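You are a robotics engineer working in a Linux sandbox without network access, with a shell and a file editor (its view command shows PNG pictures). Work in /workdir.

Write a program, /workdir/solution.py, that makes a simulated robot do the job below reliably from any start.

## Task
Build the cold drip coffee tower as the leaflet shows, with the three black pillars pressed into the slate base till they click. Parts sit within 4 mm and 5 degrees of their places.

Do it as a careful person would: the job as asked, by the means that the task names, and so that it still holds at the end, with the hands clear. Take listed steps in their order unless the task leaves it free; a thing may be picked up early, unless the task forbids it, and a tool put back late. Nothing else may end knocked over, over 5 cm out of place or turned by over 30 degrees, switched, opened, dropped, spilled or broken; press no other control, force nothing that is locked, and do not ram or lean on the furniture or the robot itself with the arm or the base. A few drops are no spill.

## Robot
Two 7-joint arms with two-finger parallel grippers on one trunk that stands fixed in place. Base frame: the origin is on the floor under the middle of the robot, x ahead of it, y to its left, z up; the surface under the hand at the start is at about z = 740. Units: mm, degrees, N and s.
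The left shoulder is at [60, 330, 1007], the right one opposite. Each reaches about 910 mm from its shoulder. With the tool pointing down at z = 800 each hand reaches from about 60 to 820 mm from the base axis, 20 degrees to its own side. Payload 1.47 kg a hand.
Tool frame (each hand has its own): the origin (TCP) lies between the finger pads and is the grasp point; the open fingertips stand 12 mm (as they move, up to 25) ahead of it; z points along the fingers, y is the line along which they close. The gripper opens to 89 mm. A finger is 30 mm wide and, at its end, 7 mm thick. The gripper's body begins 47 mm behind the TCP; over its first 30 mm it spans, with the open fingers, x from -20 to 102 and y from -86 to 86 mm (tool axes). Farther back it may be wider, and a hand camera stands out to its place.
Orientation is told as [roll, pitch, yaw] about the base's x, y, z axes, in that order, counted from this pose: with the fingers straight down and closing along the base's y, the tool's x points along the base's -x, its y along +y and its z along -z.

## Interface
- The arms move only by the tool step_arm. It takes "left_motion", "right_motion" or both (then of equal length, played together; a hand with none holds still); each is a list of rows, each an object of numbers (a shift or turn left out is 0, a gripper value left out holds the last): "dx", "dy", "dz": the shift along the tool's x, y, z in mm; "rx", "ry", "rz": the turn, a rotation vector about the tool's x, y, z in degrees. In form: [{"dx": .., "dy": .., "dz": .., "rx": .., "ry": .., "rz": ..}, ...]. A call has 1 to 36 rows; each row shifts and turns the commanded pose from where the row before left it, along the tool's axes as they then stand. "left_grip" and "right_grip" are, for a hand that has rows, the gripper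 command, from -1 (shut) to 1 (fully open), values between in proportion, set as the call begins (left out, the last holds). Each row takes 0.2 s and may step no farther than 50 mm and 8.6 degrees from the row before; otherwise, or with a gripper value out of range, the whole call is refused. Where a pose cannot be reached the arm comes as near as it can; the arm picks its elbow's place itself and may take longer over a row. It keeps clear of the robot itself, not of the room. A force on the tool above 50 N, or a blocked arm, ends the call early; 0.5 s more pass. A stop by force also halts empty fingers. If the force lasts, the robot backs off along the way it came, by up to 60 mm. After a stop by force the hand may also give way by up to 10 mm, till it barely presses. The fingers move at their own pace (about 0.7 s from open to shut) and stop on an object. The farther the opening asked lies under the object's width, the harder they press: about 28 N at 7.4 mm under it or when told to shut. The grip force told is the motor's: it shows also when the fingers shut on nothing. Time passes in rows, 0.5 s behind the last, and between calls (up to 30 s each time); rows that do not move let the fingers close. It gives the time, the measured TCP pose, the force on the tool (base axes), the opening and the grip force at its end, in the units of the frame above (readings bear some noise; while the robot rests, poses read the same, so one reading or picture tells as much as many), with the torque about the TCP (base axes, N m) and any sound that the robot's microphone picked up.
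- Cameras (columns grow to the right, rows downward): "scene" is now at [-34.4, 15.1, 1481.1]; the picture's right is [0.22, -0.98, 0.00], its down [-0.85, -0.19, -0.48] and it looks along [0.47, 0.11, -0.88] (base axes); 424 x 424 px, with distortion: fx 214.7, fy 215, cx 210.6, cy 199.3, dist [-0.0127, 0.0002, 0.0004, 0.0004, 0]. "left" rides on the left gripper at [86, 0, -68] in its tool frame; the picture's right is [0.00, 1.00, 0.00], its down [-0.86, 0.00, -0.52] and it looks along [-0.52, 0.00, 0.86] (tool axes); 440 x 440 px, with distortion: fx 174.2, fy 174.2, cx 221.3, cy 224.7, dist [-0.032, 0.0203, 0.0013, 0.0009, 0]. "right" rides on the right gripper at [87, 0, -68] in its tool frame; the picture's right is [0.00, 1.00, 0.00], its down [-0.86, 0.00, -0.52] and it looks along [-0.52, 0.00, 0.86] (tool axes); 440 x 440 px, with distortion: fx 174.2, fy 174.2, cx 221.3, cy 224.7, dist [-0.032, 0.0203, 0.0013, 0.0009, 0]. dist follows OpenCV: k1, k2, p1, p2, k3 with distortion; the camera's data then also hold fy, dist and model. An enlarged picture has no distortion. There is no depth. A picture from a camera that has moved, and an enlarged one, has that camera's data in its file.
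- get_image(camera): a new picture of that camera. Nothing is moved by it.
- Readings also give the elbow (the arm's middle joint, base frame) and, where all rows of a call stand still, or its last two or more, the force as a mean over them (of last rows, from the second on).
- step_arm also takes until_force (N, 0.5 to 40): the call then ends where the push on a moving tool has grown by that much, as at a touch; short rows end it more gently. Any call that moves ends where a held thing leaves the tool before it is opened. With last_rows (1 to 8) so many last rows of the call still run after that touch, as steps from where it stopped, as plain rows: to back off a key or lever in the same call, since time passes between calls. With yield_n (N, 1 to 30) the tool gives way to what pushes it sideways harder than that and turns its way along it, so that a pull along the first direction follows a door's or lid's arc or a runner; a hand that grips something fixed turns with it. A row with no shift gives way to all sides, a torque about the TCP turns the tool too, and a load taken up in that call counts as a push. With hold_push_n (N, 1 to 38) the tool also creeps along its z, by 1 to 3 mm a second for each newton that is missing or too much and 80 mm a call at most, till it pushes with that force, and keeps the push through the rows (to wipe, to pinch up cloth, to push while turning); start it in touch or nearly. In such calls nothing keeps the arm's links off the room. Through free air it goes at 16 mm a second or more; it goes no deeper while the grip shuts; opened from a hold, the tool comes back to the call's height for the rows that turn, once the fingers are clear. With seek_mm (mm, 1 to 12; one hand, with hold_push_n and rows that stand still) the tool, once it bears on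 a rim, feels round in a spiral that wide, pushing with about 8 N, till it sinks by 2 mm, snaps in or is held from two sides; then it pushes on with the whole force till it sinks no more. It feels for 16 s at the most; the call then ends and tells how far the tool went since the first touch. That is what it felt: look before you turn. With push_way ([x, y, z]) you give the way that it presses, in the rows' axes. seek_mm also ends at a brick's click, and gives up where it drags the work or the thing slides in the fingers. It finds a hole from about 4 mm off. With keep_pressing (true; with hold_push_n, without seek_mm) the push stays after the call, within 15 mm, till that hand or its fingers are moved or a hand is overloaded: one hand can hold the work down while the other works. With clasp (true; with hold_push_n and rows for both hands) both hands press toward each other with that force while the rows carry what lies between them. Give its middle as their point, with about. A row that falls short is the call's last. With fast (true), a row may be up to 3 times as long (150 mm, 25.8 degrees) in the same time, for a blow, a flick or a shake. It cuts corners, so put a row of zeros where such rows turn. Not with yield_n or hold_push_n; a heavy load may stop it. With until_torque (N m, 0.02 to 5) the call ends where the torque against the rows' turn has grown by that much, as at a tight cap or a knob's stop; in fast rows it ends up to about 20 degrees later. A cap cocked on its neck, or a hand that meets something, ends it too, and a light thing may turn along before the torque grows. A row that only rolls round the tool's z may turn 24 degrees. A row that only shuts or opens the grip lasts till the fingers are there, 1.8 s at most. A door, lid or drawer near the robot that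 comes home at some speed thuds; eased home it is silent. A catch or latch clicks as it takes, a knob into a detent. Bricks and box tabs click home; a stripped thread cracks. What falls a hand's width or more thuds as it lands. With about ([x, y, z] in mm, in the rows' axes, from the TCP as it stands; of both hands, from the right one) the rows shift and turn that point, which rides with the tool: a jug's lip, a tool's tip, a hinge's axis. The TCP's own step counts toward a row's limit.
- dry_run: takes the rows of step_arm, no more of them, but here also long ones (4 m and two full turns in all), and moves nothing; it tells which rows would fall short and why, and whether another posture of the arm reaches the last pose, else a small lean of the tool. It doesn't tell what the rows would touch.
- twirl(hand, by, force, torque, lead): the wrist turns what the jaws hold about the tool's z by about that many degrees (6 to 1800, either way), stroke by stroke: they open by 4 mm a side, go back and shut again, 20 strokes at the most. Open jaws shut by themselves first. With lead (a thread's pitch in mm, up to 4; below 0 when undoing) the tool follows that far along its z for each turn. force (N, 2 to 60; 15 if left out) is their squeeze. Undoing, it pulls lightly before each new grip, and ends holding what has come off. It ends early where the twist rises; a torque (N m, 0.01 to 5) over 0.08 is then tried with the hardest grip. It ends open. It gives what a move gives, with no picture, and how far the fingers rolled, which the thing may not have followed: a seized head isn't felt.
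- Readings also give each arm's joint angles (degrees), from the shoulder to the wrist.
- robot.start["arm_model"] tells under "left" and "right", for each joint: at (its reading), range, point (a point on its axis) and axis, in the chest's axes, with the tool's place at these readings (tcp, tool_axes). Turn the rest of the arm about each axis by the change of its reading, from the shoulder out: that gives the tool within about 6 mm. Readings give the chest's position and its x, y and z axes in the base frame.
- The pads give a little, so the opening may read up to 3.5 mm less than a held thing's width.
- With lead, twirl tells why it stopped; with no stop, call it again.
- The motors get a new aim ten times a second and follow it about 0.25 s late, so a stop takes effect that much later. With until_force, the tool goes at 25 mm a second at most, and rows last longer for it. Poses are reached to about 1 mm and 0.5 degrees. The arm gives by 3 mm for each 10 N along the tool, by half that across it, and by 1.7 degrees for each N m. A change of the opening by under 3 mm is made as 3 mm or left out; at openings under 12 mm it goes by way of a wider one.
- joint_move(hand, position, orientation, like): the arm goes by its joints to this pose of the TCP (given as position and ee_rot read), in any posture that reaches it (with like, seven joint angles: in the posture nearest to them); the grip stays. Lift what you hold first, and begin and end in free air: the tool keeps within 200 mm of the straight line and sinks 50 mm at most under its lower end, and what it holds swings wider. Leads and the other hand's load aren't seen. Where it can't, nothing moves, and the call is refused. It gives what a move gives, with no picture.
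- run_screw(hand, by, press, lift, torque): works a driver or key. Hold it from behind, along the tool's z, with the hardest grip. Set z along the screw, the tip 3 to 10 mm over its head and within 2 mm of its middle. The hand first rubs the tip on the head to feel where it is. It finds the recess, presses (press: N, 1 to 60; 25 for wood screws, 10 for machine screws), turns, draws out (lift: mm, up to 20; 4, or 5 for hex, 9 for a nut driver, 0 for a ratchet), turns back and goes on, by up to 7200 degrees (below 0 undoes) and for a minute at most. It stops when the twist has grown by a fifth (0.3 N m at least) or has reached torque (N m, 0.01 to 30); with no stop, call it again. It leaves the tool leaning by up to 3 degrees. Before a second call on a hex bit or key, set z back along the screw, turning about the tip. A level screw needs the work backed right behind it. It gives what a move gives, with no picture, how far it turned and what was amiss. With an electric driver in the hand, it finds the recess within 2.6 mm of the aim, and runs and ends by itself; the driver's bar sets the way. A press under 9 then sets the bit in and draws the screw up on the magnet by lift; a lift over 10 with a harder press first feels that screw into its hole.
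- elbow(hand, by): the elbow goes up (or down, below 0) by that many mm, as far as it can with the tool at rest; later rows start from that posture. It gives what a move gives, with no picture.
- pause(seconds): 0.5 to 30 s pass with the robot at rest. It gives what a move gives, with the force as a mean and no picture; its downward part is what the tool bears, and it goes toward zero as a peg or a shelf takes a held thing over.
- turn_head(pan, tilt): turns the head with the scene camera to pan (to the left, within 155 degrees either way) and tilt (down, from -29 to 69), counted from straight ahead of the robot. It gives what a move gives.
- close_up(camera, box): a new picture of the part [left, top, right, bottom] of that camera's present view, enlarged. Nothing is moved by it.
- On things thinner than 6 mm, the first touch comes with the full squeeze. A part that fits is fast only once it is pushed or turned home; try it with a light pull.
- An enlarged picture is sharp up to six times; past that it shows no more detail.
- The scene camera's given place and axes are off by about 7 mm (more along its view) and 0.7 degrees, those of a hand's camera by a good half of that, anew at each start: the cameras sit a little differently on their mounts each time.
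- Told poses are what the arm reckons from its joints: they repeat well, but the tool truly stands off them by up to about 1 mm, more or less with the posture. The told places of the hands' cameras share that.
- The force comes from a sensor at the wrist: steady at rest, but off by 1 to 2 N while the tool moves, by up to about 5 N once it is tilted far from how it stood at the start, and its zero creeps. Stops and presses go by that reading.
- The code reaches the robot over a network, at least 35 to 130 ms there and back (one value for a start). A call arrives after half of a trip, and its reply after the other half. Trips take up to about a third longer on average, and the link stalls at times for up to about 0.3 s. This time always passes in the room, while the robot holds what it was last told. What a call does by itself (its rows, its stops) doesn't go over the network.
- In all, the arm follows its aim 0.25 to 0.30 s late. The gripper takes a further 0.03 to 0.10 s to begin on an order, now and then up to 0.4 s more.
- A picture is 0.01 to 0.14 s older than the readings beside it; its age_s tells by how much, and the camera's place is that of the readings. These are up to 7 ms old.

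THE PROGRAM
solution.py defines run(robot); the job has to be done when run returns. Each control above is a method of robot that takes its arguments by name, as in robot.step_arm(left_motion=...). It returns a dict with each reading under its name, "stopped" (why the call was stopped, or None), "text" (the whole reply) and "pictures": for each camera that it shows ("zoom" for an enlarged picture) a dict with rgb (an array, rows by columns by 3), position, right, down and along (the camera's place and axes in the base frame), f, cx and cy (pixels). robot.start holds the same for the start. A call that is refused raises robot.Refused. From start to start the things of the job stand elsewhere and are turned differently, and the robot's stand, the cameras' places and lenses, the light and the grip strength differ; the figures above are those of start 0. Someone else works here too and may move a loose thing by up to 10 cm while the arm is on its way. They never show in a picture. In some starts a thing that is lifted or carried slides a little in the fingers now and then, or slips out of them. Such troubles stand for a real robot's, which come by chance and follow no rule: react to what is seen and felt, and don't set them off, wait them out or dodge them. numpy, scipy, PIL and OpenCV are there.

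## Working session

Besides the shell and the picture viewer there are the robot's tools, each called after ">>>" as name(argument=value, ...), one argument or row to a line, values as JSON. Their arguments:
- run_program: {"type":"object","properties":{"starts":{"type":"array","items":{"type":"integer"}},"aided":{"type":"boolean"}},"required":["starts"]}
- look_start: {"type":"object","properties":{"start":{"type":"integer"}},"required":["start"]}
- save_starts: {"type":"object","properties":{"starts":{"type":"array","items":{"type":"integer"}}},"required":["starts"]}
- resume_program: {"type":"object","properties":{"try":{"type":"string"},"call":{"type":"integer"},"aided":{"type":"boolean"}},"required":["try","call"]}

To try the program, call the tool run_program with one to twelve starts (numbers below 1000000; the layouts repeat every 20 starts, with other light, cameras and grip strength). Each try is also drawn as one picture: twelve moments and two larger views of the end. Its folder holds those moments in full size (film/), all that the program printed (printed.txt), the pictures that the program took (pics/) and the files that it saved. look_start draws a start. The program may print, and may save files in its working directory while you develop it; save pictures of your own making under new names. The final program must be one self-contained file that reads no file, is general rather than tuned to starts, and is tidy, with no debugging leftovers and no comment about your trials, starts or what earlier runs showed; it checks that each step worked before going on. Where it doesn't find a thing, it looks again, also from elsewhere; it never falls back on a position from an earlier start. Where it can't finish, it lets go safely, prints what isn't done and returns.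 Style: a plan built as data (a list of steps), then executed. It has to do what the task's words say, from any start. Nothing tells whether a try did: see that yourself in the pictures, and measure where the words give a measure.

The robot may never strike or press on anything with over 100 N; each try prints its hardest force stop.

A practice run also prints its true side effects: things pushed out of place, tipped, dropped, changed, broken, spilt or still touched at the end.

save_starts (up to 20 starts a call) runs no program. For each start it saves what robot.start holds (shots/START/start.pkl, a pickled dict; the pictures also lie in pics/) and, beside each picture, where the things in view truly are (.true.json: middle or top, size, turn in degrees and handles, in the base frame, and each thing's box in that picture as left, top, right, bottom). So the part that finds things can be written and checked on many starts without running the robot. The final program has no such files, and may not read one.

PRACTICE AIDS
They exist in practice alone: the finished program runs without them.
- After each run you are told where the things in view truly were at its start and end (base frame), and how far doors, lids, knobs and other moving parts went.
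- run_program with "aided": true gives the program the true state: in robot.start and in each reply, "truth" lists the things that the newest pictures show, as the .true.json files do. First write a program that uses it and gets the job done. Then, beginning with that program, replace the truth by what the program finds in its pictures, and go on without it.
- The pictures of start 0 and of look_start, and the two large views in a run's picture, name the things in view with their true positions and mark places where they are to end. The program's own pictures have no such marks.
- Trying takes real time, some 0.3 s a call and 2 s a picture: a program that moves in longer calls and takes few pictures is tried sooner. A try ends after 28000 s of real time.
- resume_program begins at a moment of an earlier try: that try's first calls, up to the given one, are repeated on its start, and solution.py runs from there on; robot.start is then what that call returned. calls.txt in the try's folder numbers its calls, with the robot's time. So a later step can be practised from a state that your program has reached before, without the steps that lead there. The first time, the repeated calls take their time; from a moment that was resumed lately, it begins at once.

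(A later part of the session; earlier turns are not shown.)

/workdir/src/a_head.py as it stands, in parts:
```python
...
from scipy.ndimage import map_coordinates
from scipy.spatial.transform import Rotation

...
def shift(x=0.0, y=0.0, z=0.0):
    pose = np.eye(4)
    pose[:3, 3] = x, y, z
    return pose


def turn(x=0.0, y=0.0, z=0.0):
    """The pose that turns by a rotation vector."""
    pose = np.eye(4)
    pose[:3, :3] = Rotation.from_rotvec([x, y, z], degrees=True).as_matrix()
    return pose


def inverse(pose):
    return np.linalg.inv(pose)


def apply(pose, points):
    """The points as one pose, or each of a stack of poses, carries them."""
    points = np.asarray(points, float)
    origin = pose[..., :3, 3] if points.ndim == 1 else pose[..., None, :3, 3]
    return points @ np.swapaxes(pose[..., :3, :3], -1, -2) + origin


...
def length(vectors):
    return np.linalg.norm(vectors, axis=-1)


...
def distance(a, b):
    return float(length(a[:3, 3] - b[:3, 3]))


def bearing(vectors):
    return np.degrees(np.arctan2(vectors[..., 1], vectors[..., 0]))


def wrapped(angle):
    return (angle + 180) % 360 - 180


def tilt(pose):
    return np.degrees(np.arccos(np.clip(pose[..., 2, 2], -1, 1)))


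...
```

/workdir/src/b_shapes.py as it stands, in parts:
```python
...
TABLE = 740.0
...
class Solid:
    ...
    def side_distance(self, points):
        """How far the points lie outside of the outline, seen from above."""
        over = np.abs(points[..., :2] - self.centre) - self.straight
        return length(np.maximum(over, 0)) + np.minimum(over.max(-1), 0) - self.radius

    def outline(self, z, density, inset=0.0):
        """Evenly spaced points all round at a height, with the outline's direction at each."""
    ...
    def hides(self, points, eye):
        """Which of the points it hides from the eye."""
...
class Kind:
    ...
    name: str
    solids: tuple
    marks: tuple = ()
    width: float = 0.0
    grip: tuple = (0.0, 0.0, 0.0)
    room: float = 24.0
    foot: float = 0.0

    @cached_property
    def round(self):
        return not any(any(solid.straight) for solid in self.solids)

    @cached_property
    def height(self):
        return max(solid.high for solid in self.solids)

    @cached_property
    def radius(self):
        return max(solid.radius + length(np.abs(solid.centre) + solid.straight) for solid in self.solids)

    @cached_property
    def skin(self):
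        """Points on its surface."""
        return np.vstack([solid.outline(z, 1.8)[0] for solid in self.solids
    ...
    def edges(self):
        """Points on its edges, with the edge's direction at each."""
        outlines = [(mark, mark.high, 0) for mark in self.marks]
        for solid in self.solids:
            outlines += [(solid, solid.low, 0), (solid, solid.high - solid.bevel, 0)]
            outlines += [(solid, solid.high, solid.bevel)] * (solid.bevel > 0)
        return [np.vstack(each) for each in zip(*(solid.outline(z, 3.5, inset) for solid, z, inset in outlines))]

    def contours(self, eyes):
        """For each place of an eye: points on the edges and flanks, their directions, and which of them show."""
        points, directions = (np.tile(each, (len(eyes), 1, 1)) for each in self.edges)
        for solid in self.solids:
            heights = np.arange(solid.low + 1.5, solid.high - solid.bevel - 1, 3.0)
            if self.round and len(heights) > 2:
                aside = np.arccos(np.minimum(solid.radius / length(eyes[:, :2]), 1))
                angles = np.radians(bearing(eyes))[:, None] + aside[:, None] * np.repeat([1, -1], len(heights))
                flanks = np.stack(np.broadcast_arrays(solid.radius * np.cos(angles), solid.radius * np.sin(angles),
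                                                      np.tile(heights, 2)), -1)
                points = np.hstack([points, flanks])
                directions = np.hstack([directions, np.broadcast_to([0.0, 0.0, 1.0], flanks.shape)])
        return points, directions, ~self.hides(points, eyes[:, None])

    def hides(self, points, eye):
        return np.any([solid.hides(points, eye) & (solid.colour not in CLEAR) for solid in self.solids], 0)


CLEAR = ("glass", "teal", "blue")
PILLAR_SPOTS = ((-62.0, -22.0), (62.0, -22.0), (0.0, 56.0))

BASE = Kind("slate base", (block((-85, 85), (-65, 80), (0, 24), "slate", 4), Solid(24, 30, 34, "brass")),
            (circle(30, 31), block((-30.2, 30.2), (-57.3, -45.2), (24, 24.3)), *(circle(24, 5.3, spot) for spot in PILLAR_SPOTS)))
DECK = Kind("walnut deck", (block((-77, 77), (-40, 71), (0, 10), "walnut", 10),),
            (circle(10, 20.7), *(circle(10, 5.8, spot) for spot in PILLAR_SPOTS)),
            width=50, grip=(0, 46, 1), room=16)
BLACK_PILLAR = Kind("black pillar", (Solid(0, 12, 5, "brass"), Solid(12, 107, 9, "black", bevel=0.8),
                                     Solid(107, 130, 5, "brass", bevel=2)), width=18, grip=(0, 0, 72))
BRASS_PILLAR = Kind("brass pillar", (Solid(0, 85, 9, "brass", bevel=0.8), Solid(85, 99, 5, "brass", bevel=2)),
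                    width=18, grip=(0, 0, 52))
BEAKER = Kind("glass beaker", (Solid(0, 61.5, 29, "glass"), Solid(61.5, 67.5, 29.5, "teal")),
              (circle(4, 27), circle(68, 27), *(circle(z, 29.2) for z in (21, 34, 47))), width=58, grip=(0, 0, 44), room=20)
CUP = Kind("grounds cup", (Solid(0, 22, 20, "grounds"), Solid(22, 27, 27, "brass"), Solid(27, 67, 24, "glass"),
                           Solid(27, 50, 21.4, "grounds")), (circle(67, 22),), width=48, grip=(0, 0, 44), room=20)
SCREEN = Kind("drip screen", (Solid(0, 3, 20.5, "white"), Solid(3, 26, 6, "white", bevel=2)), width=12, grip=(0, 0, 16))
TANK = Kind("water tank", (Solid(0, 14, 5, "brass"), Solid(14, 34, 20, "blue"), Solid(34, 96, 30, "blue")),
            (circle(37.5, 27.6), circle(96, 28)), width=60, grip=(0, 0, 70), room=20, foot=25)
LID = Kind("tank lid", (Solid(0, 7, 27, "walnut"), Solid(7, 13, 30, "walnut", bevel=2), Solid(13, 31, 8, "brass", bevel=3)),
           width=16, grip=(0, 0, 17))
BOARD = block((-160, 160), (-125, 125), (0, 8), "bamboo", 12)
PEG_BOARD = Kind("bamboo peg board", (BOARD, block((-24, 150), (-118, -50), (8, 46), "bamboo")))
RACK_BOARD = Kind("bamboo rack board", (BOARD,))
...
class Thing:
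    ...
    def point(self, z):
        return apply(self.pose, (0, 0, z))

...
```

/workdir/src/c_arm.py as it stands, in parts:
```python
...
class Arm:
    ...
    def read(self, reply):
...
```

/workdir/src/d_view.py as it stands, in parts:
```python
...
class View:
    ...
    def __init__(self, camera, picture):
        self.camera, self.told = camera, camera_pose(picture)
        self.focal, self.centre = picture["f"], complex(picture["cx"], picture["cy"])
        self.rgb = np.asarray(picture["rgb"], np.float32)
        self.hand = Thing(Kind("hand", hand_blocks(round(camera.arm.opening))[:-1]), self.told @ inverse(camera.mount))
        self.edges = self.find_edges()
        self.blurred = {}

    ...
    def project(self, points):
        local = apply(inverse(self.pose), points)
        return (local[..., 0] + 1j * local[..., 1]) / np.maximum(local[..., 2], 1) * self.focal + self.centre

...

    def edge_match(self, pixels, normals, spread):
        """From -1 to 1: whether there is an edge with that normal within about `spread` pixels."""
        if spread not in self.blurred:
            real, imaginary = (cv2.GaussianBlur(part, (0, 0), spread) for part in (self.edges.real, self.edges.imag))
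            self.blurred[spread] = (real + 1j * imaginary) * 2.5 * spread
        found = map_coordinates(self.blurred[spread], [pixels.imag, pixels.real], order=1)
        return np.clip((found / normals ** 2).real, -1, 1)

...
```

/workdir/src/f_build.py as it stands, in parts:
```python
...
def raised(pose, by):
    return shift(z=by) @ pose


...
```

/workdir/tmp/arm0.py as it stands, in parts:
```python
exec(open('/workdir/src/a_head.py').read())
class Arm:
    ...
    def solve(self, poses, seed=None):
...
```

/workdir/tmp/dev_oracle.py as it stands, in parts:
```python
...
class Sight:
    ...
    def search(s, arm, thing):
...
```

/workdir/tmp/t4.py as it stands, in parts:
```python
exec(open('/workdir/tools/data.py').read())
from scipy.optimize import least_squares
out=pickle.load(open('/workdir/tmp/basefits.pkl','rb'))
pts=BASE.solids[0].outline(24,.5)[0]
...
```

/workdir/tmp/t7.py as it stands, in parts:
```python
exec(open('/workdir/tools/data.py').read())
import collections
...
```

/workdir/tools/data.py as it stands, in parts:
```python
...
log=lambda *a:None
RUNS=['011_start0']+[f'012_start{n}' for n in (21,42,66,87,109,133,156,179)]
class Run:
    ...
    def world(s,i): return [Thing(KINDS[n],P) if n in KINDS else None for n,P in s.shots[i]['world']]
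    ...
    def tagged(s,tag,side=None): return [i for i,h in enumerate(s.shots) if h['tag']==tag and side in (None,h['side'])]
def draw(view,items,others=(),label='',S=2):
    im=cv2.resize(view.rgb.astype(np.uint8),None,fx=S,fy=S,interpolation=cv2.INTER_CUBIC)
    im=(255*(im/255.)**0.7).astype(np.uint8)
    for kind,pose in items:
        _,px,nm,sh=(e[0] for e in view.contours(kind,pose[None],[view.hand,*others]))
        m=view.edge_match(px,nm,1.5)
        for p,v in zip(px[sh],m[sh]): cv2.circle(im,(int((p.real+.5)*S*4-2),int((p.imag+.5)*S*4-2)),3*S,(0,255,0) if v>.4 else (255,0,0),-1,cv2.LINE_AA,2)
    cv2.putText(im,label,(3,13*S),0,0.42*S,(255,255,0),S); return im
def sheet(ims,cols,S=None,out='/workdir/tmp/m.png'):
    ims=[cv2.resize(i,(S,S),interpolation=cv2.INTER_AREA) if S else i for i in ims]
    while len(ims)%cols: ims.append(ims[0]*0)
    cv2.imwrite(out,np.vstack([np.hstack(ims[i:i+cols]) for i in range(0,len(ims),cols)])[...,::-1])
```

View /workdir/tmp/m.png

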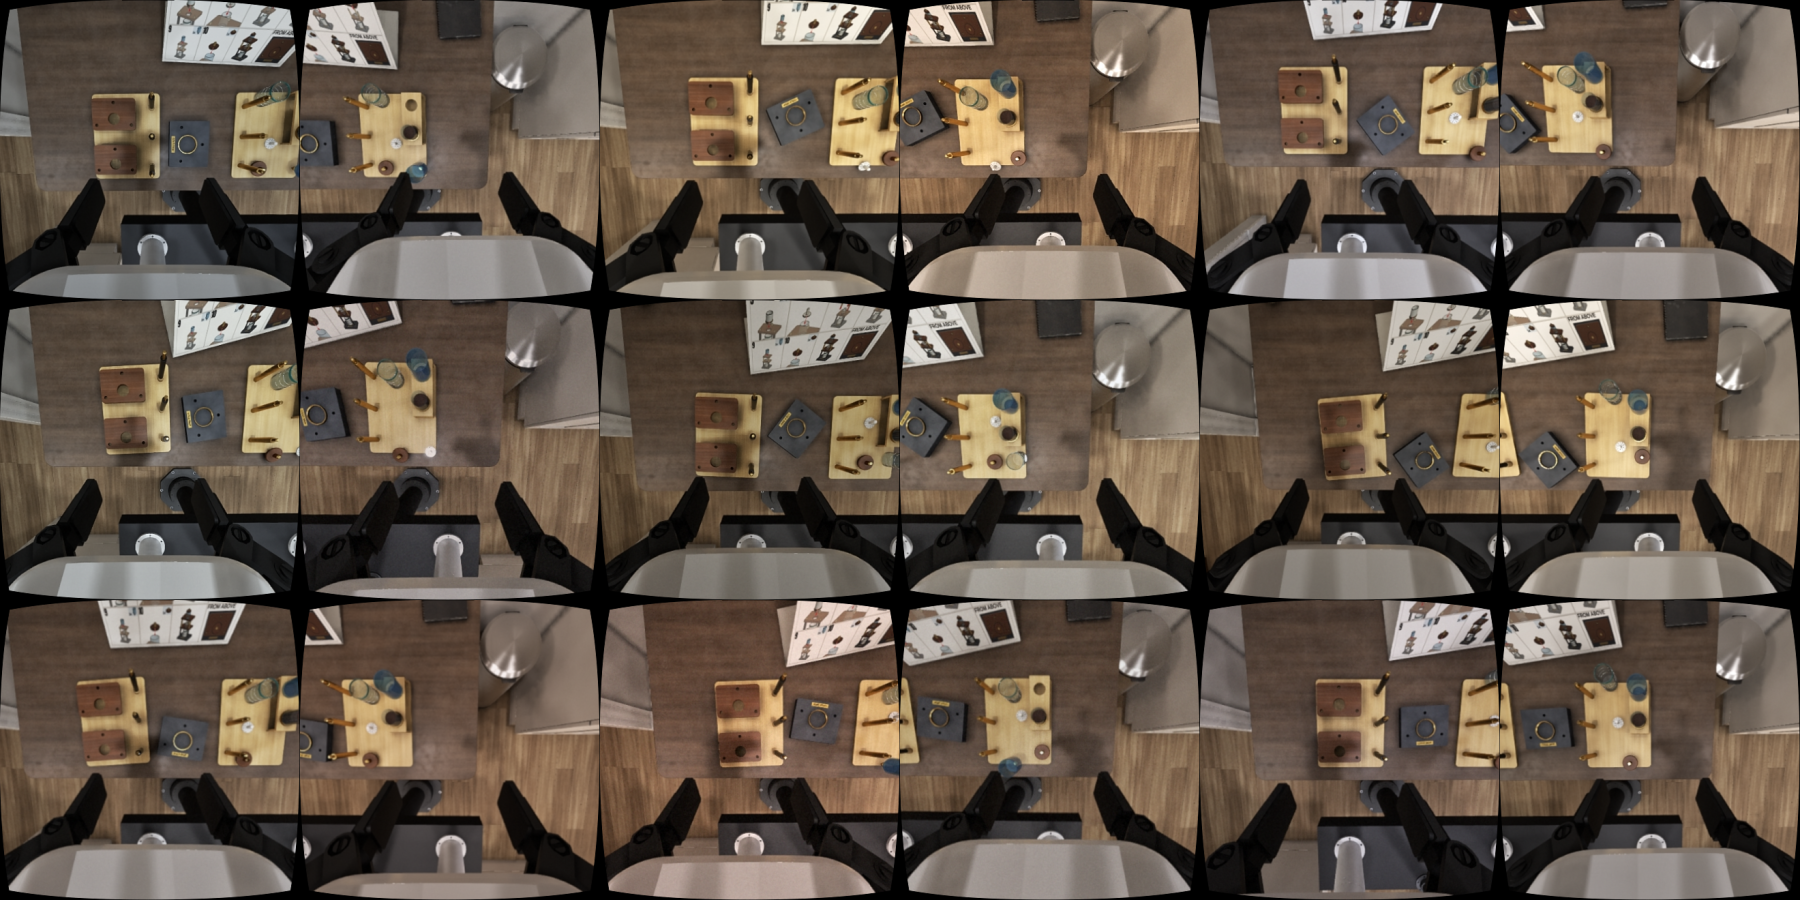

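```bash
cd /workdir && python3 - <<'E'
p='/workdir/src/b_shapes.py'
s=open(p).read()
s=s.replace('''    def contours(self, eyes):''','''    @cached_property
    def paint(self):
        """Points on each coloured solid, with their colour."""
        return [(solid.colour, solid.outline(solid.high - solid.bevel if solid.radius > 12 or not self.round else z, 0.6, 2)[0])
                for solid in self.solids if solid.colour in COLOURS
                for z in np.arange(solid.high - 2, solid.low, -20)]

    def contours(self, eyes):''')
s=s.replace('''CLEAR = ("glass", "teal", "blue")
''','''# The logarithms of red / green, blue / green and green, and how much each of them may vary.
COLOURS = {
    "bamboo": ((0.16, -0.34, 5.1), (0.09, 0.11, 0.4)),
    "black": ((0.15, -0.30, 2.9), (0.30, 0.40, 0.6)),
    "blue": ((-0.28, 0.14, 4.3), (0.18, 0.20, 0.6)),
    "brass": ((0.36, -0.80, 4.5), (0.18, 0.28, 0.8)),
    "grounds": ((0.28, -0.16, 3.5), (0.14, 0.16, 0.4)),
    "slate": ((-0.03, 0.07, 4.2), (0.09, 0.10, 0.6)),
    "teal": ((-0.25, -0.10, 4.3), (0.22, 0.18, 0.7)),
    "walnut": ((0.38, -0.25, 4.2), (0.12, 0.15, 0.6)),
    "white": ((0.02, -0.03, 5.3), (0.09, 0.10, 0.5)),
}
CLEAR = ("glass", "teal", "blue")
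''')
open(p,'w').write(s)
p='/workdir/src/a_head.py'
s=open(p).read()
s=s.replace('''def inverse(pose):''','''def displacements(changes):
    """A pose for each row of three shifts and a rotation vector."""
    poses = np.tile(np.eye(4), (len(changes), 1, 1))
    poses[:, :3, 3], poses[:, :3, :3] = changes[:, :3], Rotation.from_rotvec(changes[:, 3:], degrees=True).as_matrix()
    return poses


def inverse(pose):''')
s=s.replace('from scipy.spatial.transform','from scipy.optimize import least_squares\nfrom scipy.spatial.transform')
open(p,'w').write(s)
p='/workdir/src/d_view.py'
s=open(p).read()
a=s.index('    def edge_match')
s=s[:a]+'''    def pixels_for(self, millimetres, poses):
        return round(millimetres * self.focal / length(poses[:, :3, 3] - self.pose[:3, 3]).mean())

    def edge_match(self, pixels, normals, spread):
        """From -1 to 1: whether there is an edge with that normal within about `spread` pixels."""
        if spread not in self.maps:
            real, imaginary = (cv2.GaussianBlur(part, (0, 0), spread) for part in (self.edges.real, self.edges.imag))
            self.maps[spread] = (real + 1j * imaginary) * 2.5 * spread
        found = map_coordinates(self.maps[spread], [pixels.imag, pixels.real], order=1)
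        return np.clip((found / normals ** 2).real, -1, 1)

    def colour_match(self, pixels, colour, spread):
        """From 0 to 1: whether the colour shows within `spread` pixels."""
        if (colour, spread) not in self.maps:
            red, green, blue = np.log(cv2.GaussianBlur(self.rgb, (0, 0), 0.8) + 4).transpose(2, 0, 1)
            usual, variation = COLOURS[colour]
            likeness = np.exp(-length((np.dstack([red - green, blue - green, green]) - usual) / variation) ** 2 / 2)
            self.maps[colour, spread] = cv2.dilate(likeness, np.ones((2 * spread + 1,) * 2))
        return map_coordinates(self.maps[colour, spread], [pixels.imag, pixels.real], order=0)

    def contours(self, kind, poses):
        """Where a kind's contours would show for each pose: points, pixels, normals, and which face the camera."""
        points, directions, facing = kind.contours(apply(inverse(poses), self.pose[:3, 3]))
        points, ahead = apply(poses, points), apply(poses, points + 0.1 * directions)
        pixels = self.project(points)
        return points, pixels, 1j * np.exp(1j * np.angle(self.project(ahead) - pixels)), facing

    def in_sight(self, points, others):
        """Which points lie in the picture, and not behind the hand or the other things."""
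        pixels = self.project(points)
        free = (np.minimum(pixels.real, pixels.imag) > 3) & (np.maximum(pixels.real, pixels.imag) < len(self.rgb) - 4)
        for other in [self.hand, *others]:
            back = inverse(other.pose)
            free &= ~other.kind.hides(apply(back, points), apply(back, self.pose[:3, 3]))
        return free
'''
s=s.replace('self.blurred = {}','self.maps = {}')
open(p,'w').write(s)
E
cat > src/e_fit.py <<'E'
# ---------------------------------------------------------------- finding a shape in pictures

@dataclass
class Match:
    """A pose, the share of its contours in sight that the pictures bear out, and how many points are in sight."""
    pose: np.ndarray
    share: float
    seen: int


@dataclass
class Search:
    """Looks for a kind near guessed poses. `slack` holds a guess's likely errors: three shifts and three turns,
    along and about the axes of `pivot`, which is a pose in the thing's own frame."""
    kind: Kind
    views: list
    slack: tuple
    others: list = ()
    pivot: np.ndarray = None

    def __post_init__(self):
        self.slack = np.array(self.slack, float)
        if self.pivot is None:
            self.pivot = shift(z=self.kind.height / 2)

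    def varied(self, guesses, amounts):
        return guesses @ self.pivot @ displacements(amounts * self.slack) @ inverse(self.pivot)

    def colour_scores(self, poses, tolerance):
        return np.mean([view.colour_match(view.project(apply(poses, points)), colour, view.pixels_for(tolerance, poses) + 1).mean(1)
                        for view in self.views for colour, points in self.kind.paint], 0)

    def edge_scores(self, poses, tolerance, masks):
        found = expected = 0
        for view, mask in zip(self.views, masks):
            _, pixels, normals, facing = view.contours(self.kind, poses)
            matches = view.edge_match(pixels, normals, max(1, view.pixels_for(tolerance, poses)))
            found, expected = found + (matches * facing * mask).sum(1), expected + (facing * mask).sum(1)
        return found / (expected + 1)

    def run(self, *guesses):
        """Splits the ranges of error ever finer, following only the likeliest poses, and fits the best one."""
        guesses = np.array(guesses)
        masks = [len(guesses) > 1 or view.in_sight(view.contours(self.kind, guesses)[0], self.others) for view in self.views]
        skin = apply(inverse(self.pivot), self.kind.skin)
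        levers = [np.radians(length(np.cross(axis, skin)).max()) for axis in np.eye(3)]
        reach = self.slack * (1, 1, 1, *levers)
        amounts, ranges = np.zeros((len(guesses), 6)), np.full(6, 2.0)
        while True:
            tolerance = (ranges * reach).max()
            if len(amounts) > 4000:
                best = np.argsort(-self.colour_scores(self.varied(guesses, amounts), tolerance))[:4000]
                guesses, amounts = guesses[best], amounts[best]
            if len(amounts) > 250 or tolerance < 0.7:
                poses = self.varied(guesses, amounts)
                scores = self.edge_scores(poses, 0.7 * tolerance, masks) + 0.3 * self.colour_scores(poses, tolerance)
                best = np.argsort(0.004 * length(amounts) ** 2 - scores)[:250]
                guesses, amounts = guesses[best], amounts[best]
            if tolerance < 0.7:
                return self.fit(guesses[0], amounts[0])
            widest = (ranges * reach).argmax()
            ranges[widest] /= 3
            steps = np.outer([-2, 0, 2], np.eye(6)[widest] * ranges)
            guesses, amounts = np.repeat(guesses, 3, 0), (amounts[:, None] + steps).reshape(-1, 6)

    def fit(self, guess, amounts):
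        """Draws the contours onto the nearest edges, by weighted least squares."""
        steps = np.linspace(-2, 2, 33)
        for window in np.geomspace(1.0, 0.3, 6):
            pose = self.varied(guess, amounts[None])
            frame = pose[0] @ self.pivot
            information, pull, matched = np.eye(6), -amounts, []
            for view in self.views:
                points, pixels, normals, facing = view.contours(self.kind, pose)
                shown = facing & view.in_sight(points, self.others)
                points, pixels, normals = points[shown], pixels[shown], normals[shown]
                scale = view.focal / apply(inverse(view.pose), points)[:, 2]
                offsets = np.outer(np.maximum(window * scale, 1.2), steps)
                matches = view.edge_match(pixels[:, None] + offsets * normals[:, None], normals[:, None], 0.8)
                matches = np.maximum(matches, 0) * np.exp(-steps ** 2 / 2)
                misses = offsets[np.arange(len(points)), matches.argmax(1)] / scale
                across = np.stack([((view.project(points + axis) - pixels) / normals).real / scale
                                   for axis in frame[:3, :3].T], 1)
                effects = np.hstack([across, np.radians(np.cross(apply(inverse(frame), points), across))]) * self.slack
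                weighted = effects.T * matches.max(1) ** 2
                information, pull = information + weighted @ effects, pull + weighted @ misses
                matched.extend(matches.max(1))
            amounts = amounts + np.linalg.solve(information, pull)
        return Match(self.varied(guess, amounts[None])[0], sum(matched) / (len(matched) + 5), len(matched))


def grid(centre, spans, step):
    """Poses that cover a rectangle round a pose, in that pose's plane."""
    along, across = (np.arange(-span, span + step, step) for span in spans)
    return centre @ displacements(np.array([(x, y, 0, 0, 0, 0) for x in along for y in across]))


def turned(poses, angles):
    """Each of the poses, turned about its upright axis by each of the angles."""
    return (poses[:, None] @ np.array([turn(z=angle) for angle in angles])).reshape(-1, 4, 4)
E
python3 - <<'E'
p='/workdir/tools/data.py'
s=open(p).read()
s=s.replace("_,px,nm,sh=(e[0] for e in view.contours(kind,pose[None],[view.hand,*others]))","pt,px,nm,sh=(e[0] for e in view.contours(kind,pose[None])); sh=sh&view.in_sight(pt,others)")
open(p,'w').write(s)
E
cat > tmp/t8.py <<'E'
exec(open('/workdir/tools/data.py').read())
ims=[]
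for name in RUNS:
    r=Run(name)
    for c in r.cams.values(): c.error=np.eye(4)
    V=[r.view(i) for i in r.tagged('boards')]; W=r.world(r.tagged('calib')[-1]); t0=time.time(); items=[]
    places=grid(shift(560,0,TABLE),(250,600),16); out=[]
    for k in range(3):
        G=turned(places,range(0,180,6)); m=Search(RACK_BOARD,V,(4,4,1,0,0,1.5)).run(*G)
        t=min((t for t in W if t and 'board' in t.kind.name),key=lambda t:distance(t.pose,m.pose))
        out.append(f"{(m.pose-t.pose)[:3,3].round()} {wrapped(2*(bearing(m.pose[:3,0])-bearing(t.pose[:3,0])))/2:.1f} s{m.share:.2f} n{m.seen}")
        items.append((RACK_BOARD,m.pose)); places=places[BOARD.side_distance(apply(inverse(m.pose),places[:,:3,3]))>100]
    t1=time.time(); places=grid((items[0][1]+items[1][1])/2*np.eye(4)[3]+np.diag([1,1,1,0]),(200,160),10)
    for k in range(2):
        m=Search(BASE,V,(2.5,2.5,1,0,0,2.5)).run(*turned(places,range(0,360,10))); t=[t for t in W if t and t.kind is BASE][0]
        out.append(f"B {(m.pose-t.pose)[:3,3].round()} {wrapped((bearing(m.pose[:3,0])-bearing(t.pose[:3,0]))):.1f} s{m.share:.2f} n{m.seen}")
        items.append((BASE,m.pose)); places=places[length(places[:,:3,3]-m.pose[:3,3])>60]
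    print(name[-5:],' | '.join(out),f'{t1-t0:.0f} {time.time()-t1:.0f}',flush=True)
E
time python3 tmp/t8.py
```

```text
tart0 [ 4. -3.  2.] 0.2 s0.60 n272 | [-0. -1.  2.] 0.4 s0.75 n115 | [-49. 246.   1.] 0.5 s0.38 n259 | B [ 2. -1. -0.] 0.3 s0.64 n561 | B [-62.  -0.  -0.] -0.0 s0.15 n598 8 14
art21 [2. 2. 0.] -0.0 s0.60 n280 | [1. 5. 4.] -0.2 s0.73 n117 | [-53. 253.  -0.] -0.2 s0.30 n259 | B [3. 3. 0.] -0.4 s0.57 n624 | B [ 27. -52.   3.] -1.0 s0.15 n684 8 14
art42 [-3. -1.  0.] -0.4 s0.51 n301 | [-0. -4. -5.] -0.4 s0.72 n149 | [-285.  -33.   -0.] 88.6 s0.32 n271 | B [ 1. -2. -2.] -0.0 s0.55 n581 | B [-24. -59.  -2.] -37.7 s0.19 n663 8 13
art66 [-0.  8.  2.] -0.4 s0.52 n257 | [-2.  6. -2.] 0.7 s0.72 n123 | [-285.   74.    0.] -89.8 s0.32 n282 | B [-1.  7.  3.] 0.8 s0.40 n682 | B [-56.  37.   1.] 85.4 s0.18 n618 8 13
art87 [-1.  2. -1.] -0.1 s0.59 n284 | [-4.  0. -4.] -0.2 s0.76 n117 | [-53. 252.  -1.] 0.2 s0.29 n256 | B [-1.  1.  1.] -0.2 s0.54 n678 | B [-27.  65.  -1.] 34.4 s0.22 n485 7 10
rt109 [-1.  6. -3.] 0.1 s0.60 n247 | [0. 3. 1.] -0.5 s0.49 n193 | [ 11. 247.   2.] -84.4 s0.28 n288 | B [-0.  5. -0.] 0.1 s0.60 n713 | B [14. 72. -3.] 152.3 s0.18 n689 7 14
rt133 [-1.  2.  4.] -0.2 s0.58 n301 | [ 1. -1. -3.] -0.2 s0.74 n149 | [ 10. 241.   0.] -86.1 s0.27 n238 | B [-0.  3.  4.] -0.7 s0.56 n551 | B [ -17. -113.   -0.] 1.3 s0.18 n689 8 14
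rt156 [ 6.  4. -3.] 1.7 s0.54 n248 | [ 2.  8. -3.] -0.1 s0.60 n192 | [105. 258.   2.] -78.6 s0.24 n309 | B [ 8. -0. -3.] -0.0 s0.35 n692 | B [-42.  34.  -2.] 90.1 s0.12 n675 8 13
rt179 [-4.  1.  1.] 0.0 s0.49 n247 | [-5.  5.  3.] 0.1 s0.51 n189 | [ 39. 247.  -3.] 89.8 s0.28 n288 | B [-8.  2. -1.] 0.1 s0.44 n669 | B [10. 62.  2.] 178.9 s0.15 n669 8 14
real	3m11.612s
user	2m49.227s
sys	0m20.161s
```

```bash
cd /workdir && cat > tmp/t9.py <<'E'
exec(open('/workdir/tools/data.py').read())
KIT={'left':[(BLACK_PILLAR,3,10,1),(DECK,2,20,.5)],'right':[(BRASS_PILLAR,3,8,1),(CUP,1,24,1),(TANK,1,10,1),(BEAKER,1,8,1),(LID,1,8,8),(SCREEN,1,8,8)]}
ims=[]
for name in RUNS[int(sys.argv[1])::2]:
    r=Run(name); W=r.world(r.tagged('calib')[-1])
    for side,kit in KIT.items():
        V=[r.view(i) for i in r.tagged('parts',side)]; board=[t for t in W if t and t.kind is (RACK_BOARD if side=='left' else PEG_BOARD)][0]; out=[]; items=[]; found=[]
        for kind,n,z,tl in kit:
            step=6 if kind.round else 10
            places=grid(raised(board.pose,z),(200,165) if kind.round else (130,90),step); t0=time.time(); o=[]
            for k in range(n+1):
                m=Search(kind,V,(step/4,step/4,1.5,tl,tl,0 if kind.round else 2.5),found).run(*(places if kind.round else turned(places,range(0,360,10))))
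                t=min((t for t in W if t and t.kind is kind),key=lambda t:distance(t.pose,m.pose))
                e=apply(m.pose,(0,0,kind.height/2))-t.point(kind.height/2)
                o.append((f"{length(e[:2]):.1f},{e[2]:.1f},t{tilt(m.pose):.0f}" if length(e)<15 else 'X')+f" {m.share:.2f}/{Search(kind,V,(0,)*6).colour_scores(m.pose[None],0)[0]:.2f}")
                places=places[length((places-m.pose)[:,:2,3])>(60 if not kind.round else kind.radius+10)]
                if k<n: items.append((kind,m.pose)); found.append(Thing(kind,m.pose))
            out.append(f"{kind.name[:5]}{kind.name[-3:]}({time.time()-t0:.0f}s) "+'; '.join(o))
        print(name[-4:],' | '.join(out),flush=True)
        if side=='right': ims.append(draw(V[0],items))
sheet(ims,3,640,f'/workdir/tmp/m{sys.argv[1]}.png')
E
(python3 tmp/t9.py 0 > tmp/o0.txt 2>&1 & python3 tmp/t9.py 1 > tmp/o1.txt 2>&1; wait); cat tmp/o0.txt tmp/o1.txt
```

```text
art0 blacklar(21s) 0.6,-1.0,t0 0.55/0.53; 2.0,-0.3,t0 0.54/0.52; 1.2,-0.7,t0 0.51/0.46; X 0.24/0.23 | walnueck(10s) 1.6,-0.8,t0 0.75/0.80; 0.6,-0.7,t0 0.78/0.50; X 0.28/0.44
art0 brasslar(12s) 0.8,-0.5,t0 0.56/0.74; 0.5,-1.2,t0 0.52/0.67; 0.4,0.5,t0 0.46/0.84; X 0.28/0.70 | grouncup(19s) 0.5,-0.9,t0 0.57/0.71; X 0.39/0.02 | waterank(12s) 0.5,0.5,t0 0.40/0.64; X 0.36/0.01 | glassker(11s) 0.8,-2.3,t1 0.49/0.70; X 0.46/0.13 | tank lid(13s) 0.2,0.1,t1 0.65/0.54; X 0.39/0.06 | drip een(5s) 1.1,-0.8,t3 0.63/0.98; X 0.34/0.27
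rt42 blacklar(22s) 0.8,-0.5,t0 0.52/0.48; 1.1,0.3,t0 0.52/0.50; 1.0,-0.1,t1 0.51/0.45; X 0.24/0.21 | walnueck(9s) 1.5,-0.3,t0 0.75/0.90; 1.5,-0.8,t0 0.73/0.67; X 0.31/0.55
rt42 brasslar(12s) 1.1,1.5,t0 0.55/0.78; 0.9,-0.2,t0 0.51/0.71; 1.1,0.7,t0 0.45/0.85; X 0.21/0.62 | grouncup(22s) 0.2,-0.7,t1 0.60/0.65; X 0.39/0.03 | waterank(15s) 0.8,0.4,t0 0.44/0.63; X 0.29/0.03 | glassker(13s) 1.1,-0.0,t1 0.55/0.39; X 0.37/0.61 | tank lid(15s) 0.9,0.7,t3 0.60/0.82; X 0.40/0.15 | drip een(6s) 0.5,0.3,t3 0.59/0.99; X 0.34/0.00
rt87 blacklar(20s) 1.4,0.1,t0 0.53/0.55; 1.3,1.4,t0 0.53/0.55; 1.3,0.2,t1 0.50/0.49; X 0.25/0.28 | walnueck(8s) 1.6,-0.3,t0 0.74/0.75; 1.5,0.0,t0 0.74/0.69; X 0.15/0.59
rt87 brasslar(11s) 2.0,-0.2,t0 0.55/0.80; 2.4,-1.1,t0 0.54/0.70; 1.9,1.0,t0 0.44/0.87; X 0.29/0.83 | grouncup(22s) 2.0,-0.2,t1 0.58/0.71; X 0.40/0.02 | waterank(14s) 1.8,1.1,t0 0.47/0.63; X 0.32/0.02 | glassker(14s) 1.9,-2.2,t0 0.47/0.44; X 0.40/0.64 | tank lid(16s) 2.5,1.7,t2 0.67/0.61; X 0.40/0.15 | drip een(6s) 1.9,0.6,t2 0.65/0.99; X 0.17/0.14
t133 blacklar(23s) 1.3,0.4,t1 0.51/0.52; 1.1,-0.1,t1 0.49/0.48; 0.8,-0.9,t1 0.47/0.43; X 0.22/0.36 | walnueck(9s) 1.1,-1.6,t0 0.74/0.83; 1.1,-1.8,t0 0.71/0.75; X 0.31/0.44
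t133 brasslar(11s) 0.6,-0.4,t0 0.55/0.71; 0.2,-0.5,t0 0.54/0.69; 0.5,0.8,t0 0.42/0.83; 13.4,0.2,t2 0.35/0.74 | grouncup(21s) 0.6,-1.1,t1 0.58/0.69; X 0.38/0.04 | waterank(15s) 0.6,0.6,t0 0.47/0.48; X 0.30/0.03 | glassker(15s) 0.7,-1.7,t0 0.51/0.22; X 0.35/0.56 | tank lid(16s) 0.7,0.6,t2 0.56/0.75; X 0.34/0.15 | drip een(6s) 1.2,0.0,t4 0.59/0.91; X 0.00/0.02
t179 blacklar(23s) 1.4,-0.4,t0 0.57/0.54; 1.7,-1.8,t1 0.53/0.52; 0.7,-0.1,t0 0.51/0.45; X 0.27/0.13 | walnueck(9s) 1.2,-1.4,t1 0.72/0.65; 0.5,-0.8,t0 0.68/0.82; X 0.22/0.50
t179 brasslar(12s) 1.0,-0.9,t0 0.55/0.75; 1.4,-2.0,t0 0.55/0.70; 1.9,-0.7,t0 0.45/0.84; X 0.20/0.56 | grouncup(22s) 0.6,-1.8,t1 0.58/0.67; X 0.34/0.11 | waterank(14s) 1.2,-0.6,t0 0.46/0.60; X 0.32/0.05 | glassker(13s) 1.3,0.4,t0 0.49/0.78; X 0.36/0.62 | tank lid(16s) 1.1,-0.8,t2 0.61/0.72; X 0.40/0.06 | drip een(6s) 1.3,-2.0,t3 0.67/0.96; X 0.60/0.00
rt21 blacklar(21s) 1.5,-0.1,t0 0.52/0.47; 0.9,0.5,t1 0.52/0.50; 0.8,-0.3,t1 0.51/0.41; X 0.24/0.24 | walnueck(10s) 1.4,-0.2,t0 0.75/0.67; 1.0,0.1,t0 0.72/0.71; X 0.29/0.40
rt21 brasslar(12s) 2.4,-0.7,t0 0.57/0.77; 2.5,-1.9,t0 0.54/0.76; 1.9,0.8,t0 0.46/0.88; 11.7,-0.4,t2 0.32/0.79 | grouncup(19s) 1.4,-1.1,t1 0.59/0.64; X 0.42/0.05 | waterank(12s) 1.2,0.7,t0 0.46/0.48; X 0.30/0.03 | glassker(11s) 1.7,-1.3,t0 0.56/0.21; X 0.37/0.67 | tank lid(13s) 2.2,-2.6,t2 0.65/0.88; X 0.39/0.20 | drip een(5s) 2.6,-1.0,t20 0.65/0.73; X 0.53/0.00
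rt66 blacklar(22s) 1.7,0.8,t0 0.57/0.54; 1.1,0.6,t0 0.54/0.49; 0.5,1.6,t1 0.53/0.42; X 0.28/0.14 | walnueck(10s) 0.3,0.5,t0 0.71/0.75; 1.8,0.1,t0 0.75/0.46; X 0.28/0.42
rt66 brasslar(12s) 2.1,-0.9,t0 0.57/0.76; 1.7,-2.3,t0 0.54/0.71; 0.8,-0.1,t0 0.42/0.84; 13.8,1.1,t1 0.24/0.75 | grouncup(23s) 0.9,-1.9,t1 0.57/0.70; X 0.38/0.02 | waterank(15s) 1.2,-0.6,t0 0.41/0.65; X 0.29/0.02 | glassker(14s) 1.2,-1.1,t1 0.52/0.43; X 0.32/0.60 | tank lid(15s) 2.0,-0.8,t14 0.48/0.77; X 0.49/0.16 | drip een(6s) 3.4,-1.4,t3 0.58/0.92; X 0.31/0.00
t109 blacklar(20s) 0.1,-1.2,t0 0.57/0.54; 1.7,0.3,t1 0.55/0.53; 0.5,-0.5,t1 0.54/0.45; X 0.27/0.16 | walnueck(8s) 1.8,-0.1,t0 0.72/0.70; 0.5,-1.4,t0 0.73/0.72; X 0.45/0.54
t109 brasslar(11s) 0.9,0.3,t0 0.59/0.79; 1.1,-0.9,t0 0.56/0.74; 0.9,0.3,t0 0.45/0.88; 13.7,0.5,t2 0.28/0.80 | grouncup(22s) 0.3,-0.3,t1 0.60/0.74; X 0.39/0.05 | waterank(15s) 0.3,-0.1,t0 0.48/0.60; X 0.36/0.01 | glassker(14s) 0.8,-1.4,t0 0.52/0.73; X 0.39/0.67 | tank lid(16s) 0.5,0.3,t3 0.64/0.71; X 0.45/0.10 | drip een(6s) 1.2,-0.2,t2 0.62/0.97; X 0.09/0.03
t156 blacklar(23s) 0.3,-0.3,t1 0.56/0.43; 1.6,-0.3,t1 0.54/0.45; 1.3,0.3,t1 0.46/0.35; X 0.31/0.10 | walnueck(9s) 0.4,-1.4,t0 0.71/0.74; 0.5,-0.9,t0 0.67/0.64; X 0.21/0.53
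t156 brasslar(11s) 0.9,-0.6,t0 0.57/0.74; 0.8,-1.3,t0 0.52/0.72; 1.1,0.5,t1 0.42/0.85; X 0.25/0.69 | grouncup(21s) 0.6,-0.6,t0 0.54/0.74; X 0.38/0.03 | waterank(14s) 0.6,0.0,t0 0.40/0.61; X 0.29/0.03 | glassker(14s) 1.0,-2.6,t0 0.51/0.28; X 0.38/0.07 | tank lid(16s) 0.6,0.8,t2 0.64/0.75; X 0.34/0.10 | drip een(6s) 0.6,-0.4,t1 0.64/0.96; X 0.16/0.00
```

```bash
cd /workdir
python3 - <<'E'
import re,glob
for f in sorted(glob.glob('runs/012*/log.txt')):
    L=open(f).read().split('\n')
    for i,l in enumerate(L):
        if l.startswith('PRESS'):
            rows=[]
            for m in L[i-2:i+26]:
                if m.startswith('LET_GO'): break
                g=re.search(r'\[([-\d.]+), ([-\d.]+), ([-\d.]+)\] \[.*?\] F \[([-\d.]+), ([-\d.]+), ([-\d.]+)\]',m)
                if g: rows.append((float(g[3]),float(g[6]),'snap' in m,'n0' in m))
                elif m.startswith('PRESS'): rows.append(None)
            z0=[r for r in rows if r][-1][0]
            print(f[9:-8],' '.join('|' if not r else f"{r[0]-z0:.1f}/{r[1]:.0f}{'*' if r[2] else ''}" for r in rows if not r or not r[3]))
E
```

```text
start109 7.6/-1 | 7.6/2 6.3/4 5.8/6 4.6/8 4.2/11 3.7/13 0.7/12* 0.0/13 0.0/0
start109 8.1/-0 | 8.1/2 6.3/4 5.6/6 4.9/9 4.0/10 3.5/12 0.7/11* 0.0/11 0.0/2
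start109 9.2/-0 | 9.3/3 8.1/5 6.1/5 5.6/8 4.9/11 4.5/13 3.8/16 -0.1/12* -0.1/16 0.0/2
start133 6.6/-0 | 6.6/3 4.4/4 3.9/6 2.4/8 0.8/8* 0.0/10 0.0/1
start133 9.8/-0 | 9.7/3 9.0/6 6.5/6 6.4/8 5.5/11 5.2/13 4.9/16 4.4/18 0.0/14* 0.0/16 0.0/3
start133 8.9/-0 | 9.0/3 8.3/6 6.1/5 5.7/8 5.4/9 4.9/12 4.3/13 3.8/15 0.1/12* 0.1/14 0.0/2
start156 8.5/-1 | 8.5/2 7.7/5 6.1/5 5.6/7 5.3/8 4.9/10 4.7/11 3.8/14 0.5/12* 0.1/12 0.0/0
start156 8.5/-0 | 8.5/2 8.0/5 5.8/4 5.5/8 5.2/9 4.3/12 3.8/13 0.0/11* 0.0/11 0.0/-0
start156 8.9/-1 | 8.9/2 8.6/5 6.2/5 6.2/7 5.8/9 4.8/12 4.6/13 4.3/15 3.8/18 0.0/15* 0.0/17 0.0/1
start179 6.3/-3 | 6.8/2 5.6/4 4.7/5 4.3/7 3.3/9 1.3/8 0.0/9* 0.0/12 0.0/-2
start179 10.1/-0 8.8/2 | 6.9/3 6.1/4 5.2/6 4.3/8 3.7/10 0.9/9* 0.0/11 0.0/1
start179 10.5/-0 8.9/3 | 7.6/4 6.3/5 5.8/6 5.0/8 4.3/10 3.8/12 1.1/10* 0.0/11 0.0/3
start21 9.5/0 | 9.5/2 9.3/5 8.2/7 6.3/7 6.2/9 5.8/11 5.4/14 5.0/15 4.3/17 4.0/19 4.0/20 0.0/18* 0.0/19 0.0/3
start21 10.2/-1 8.7/2 | 7.6/3 5.7/3 5.1/5 4.7/7 3.6/9 1.3/8 0.0/8* -0.1/10 0.0/0
start21 8.2/-0 | 8.2/2 6.4/3 5.6/6 5.2/7 4.9/8 3.8/11 3.6/13 3.4/16 1.3/15 0.8/17* 0.1/17 0.0/2
start42 8.5/-0 | 8.6/2 8.2/5 5.9/4 5.5/8 4.8/10 4.2/13 3.7/14 0.4/12* 0.0/13 0.0/1
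start66 9.5/0 | 9.5/4 8.7/6 8.2/7 6.2/6 6.1/8 5.7/11 5.3/13 4.6/14 4.5/16 4.3/18 0.1/15* 0.1/16 0.0/1
start66 9.5/-0 | 9.5/2 9.0/5 6.5/5 6.3/8 5.9/11 5.3/12 5.0/15 4.7/18 4.3/19 0.0/15* -0.1/16 0.0/2
start66 9.4/0 | 9.4/3 9.1/5 8.7/7 6.4/6 6.1/10 5.7/12 5.1/14 4.9/16 4.6/18 4.1/20 0.1/18* 0.0/19 0.0/2
start87 10.3/-0 8.9/2 | 8.0/4 5.8/4 5.5/7 4.8/8 4.3/10 3.8/12 1.2/10* 0.1/10 0.0/2
start87 8.6/-1 | 8.6/3 8.1/6 5.8/6 5.7/8 5.3/11 4.7/13 4.3/15 3.7/18 -0.1/14* 0.0/17 0.0/0
start87 8.8/-0 | 8.8/2 8.4/5 6.1/5 5.9/8 5.3/10 4.7/13 4.3/16 1.5/14 0.1/16* 0.1/17 0.0/-1
```

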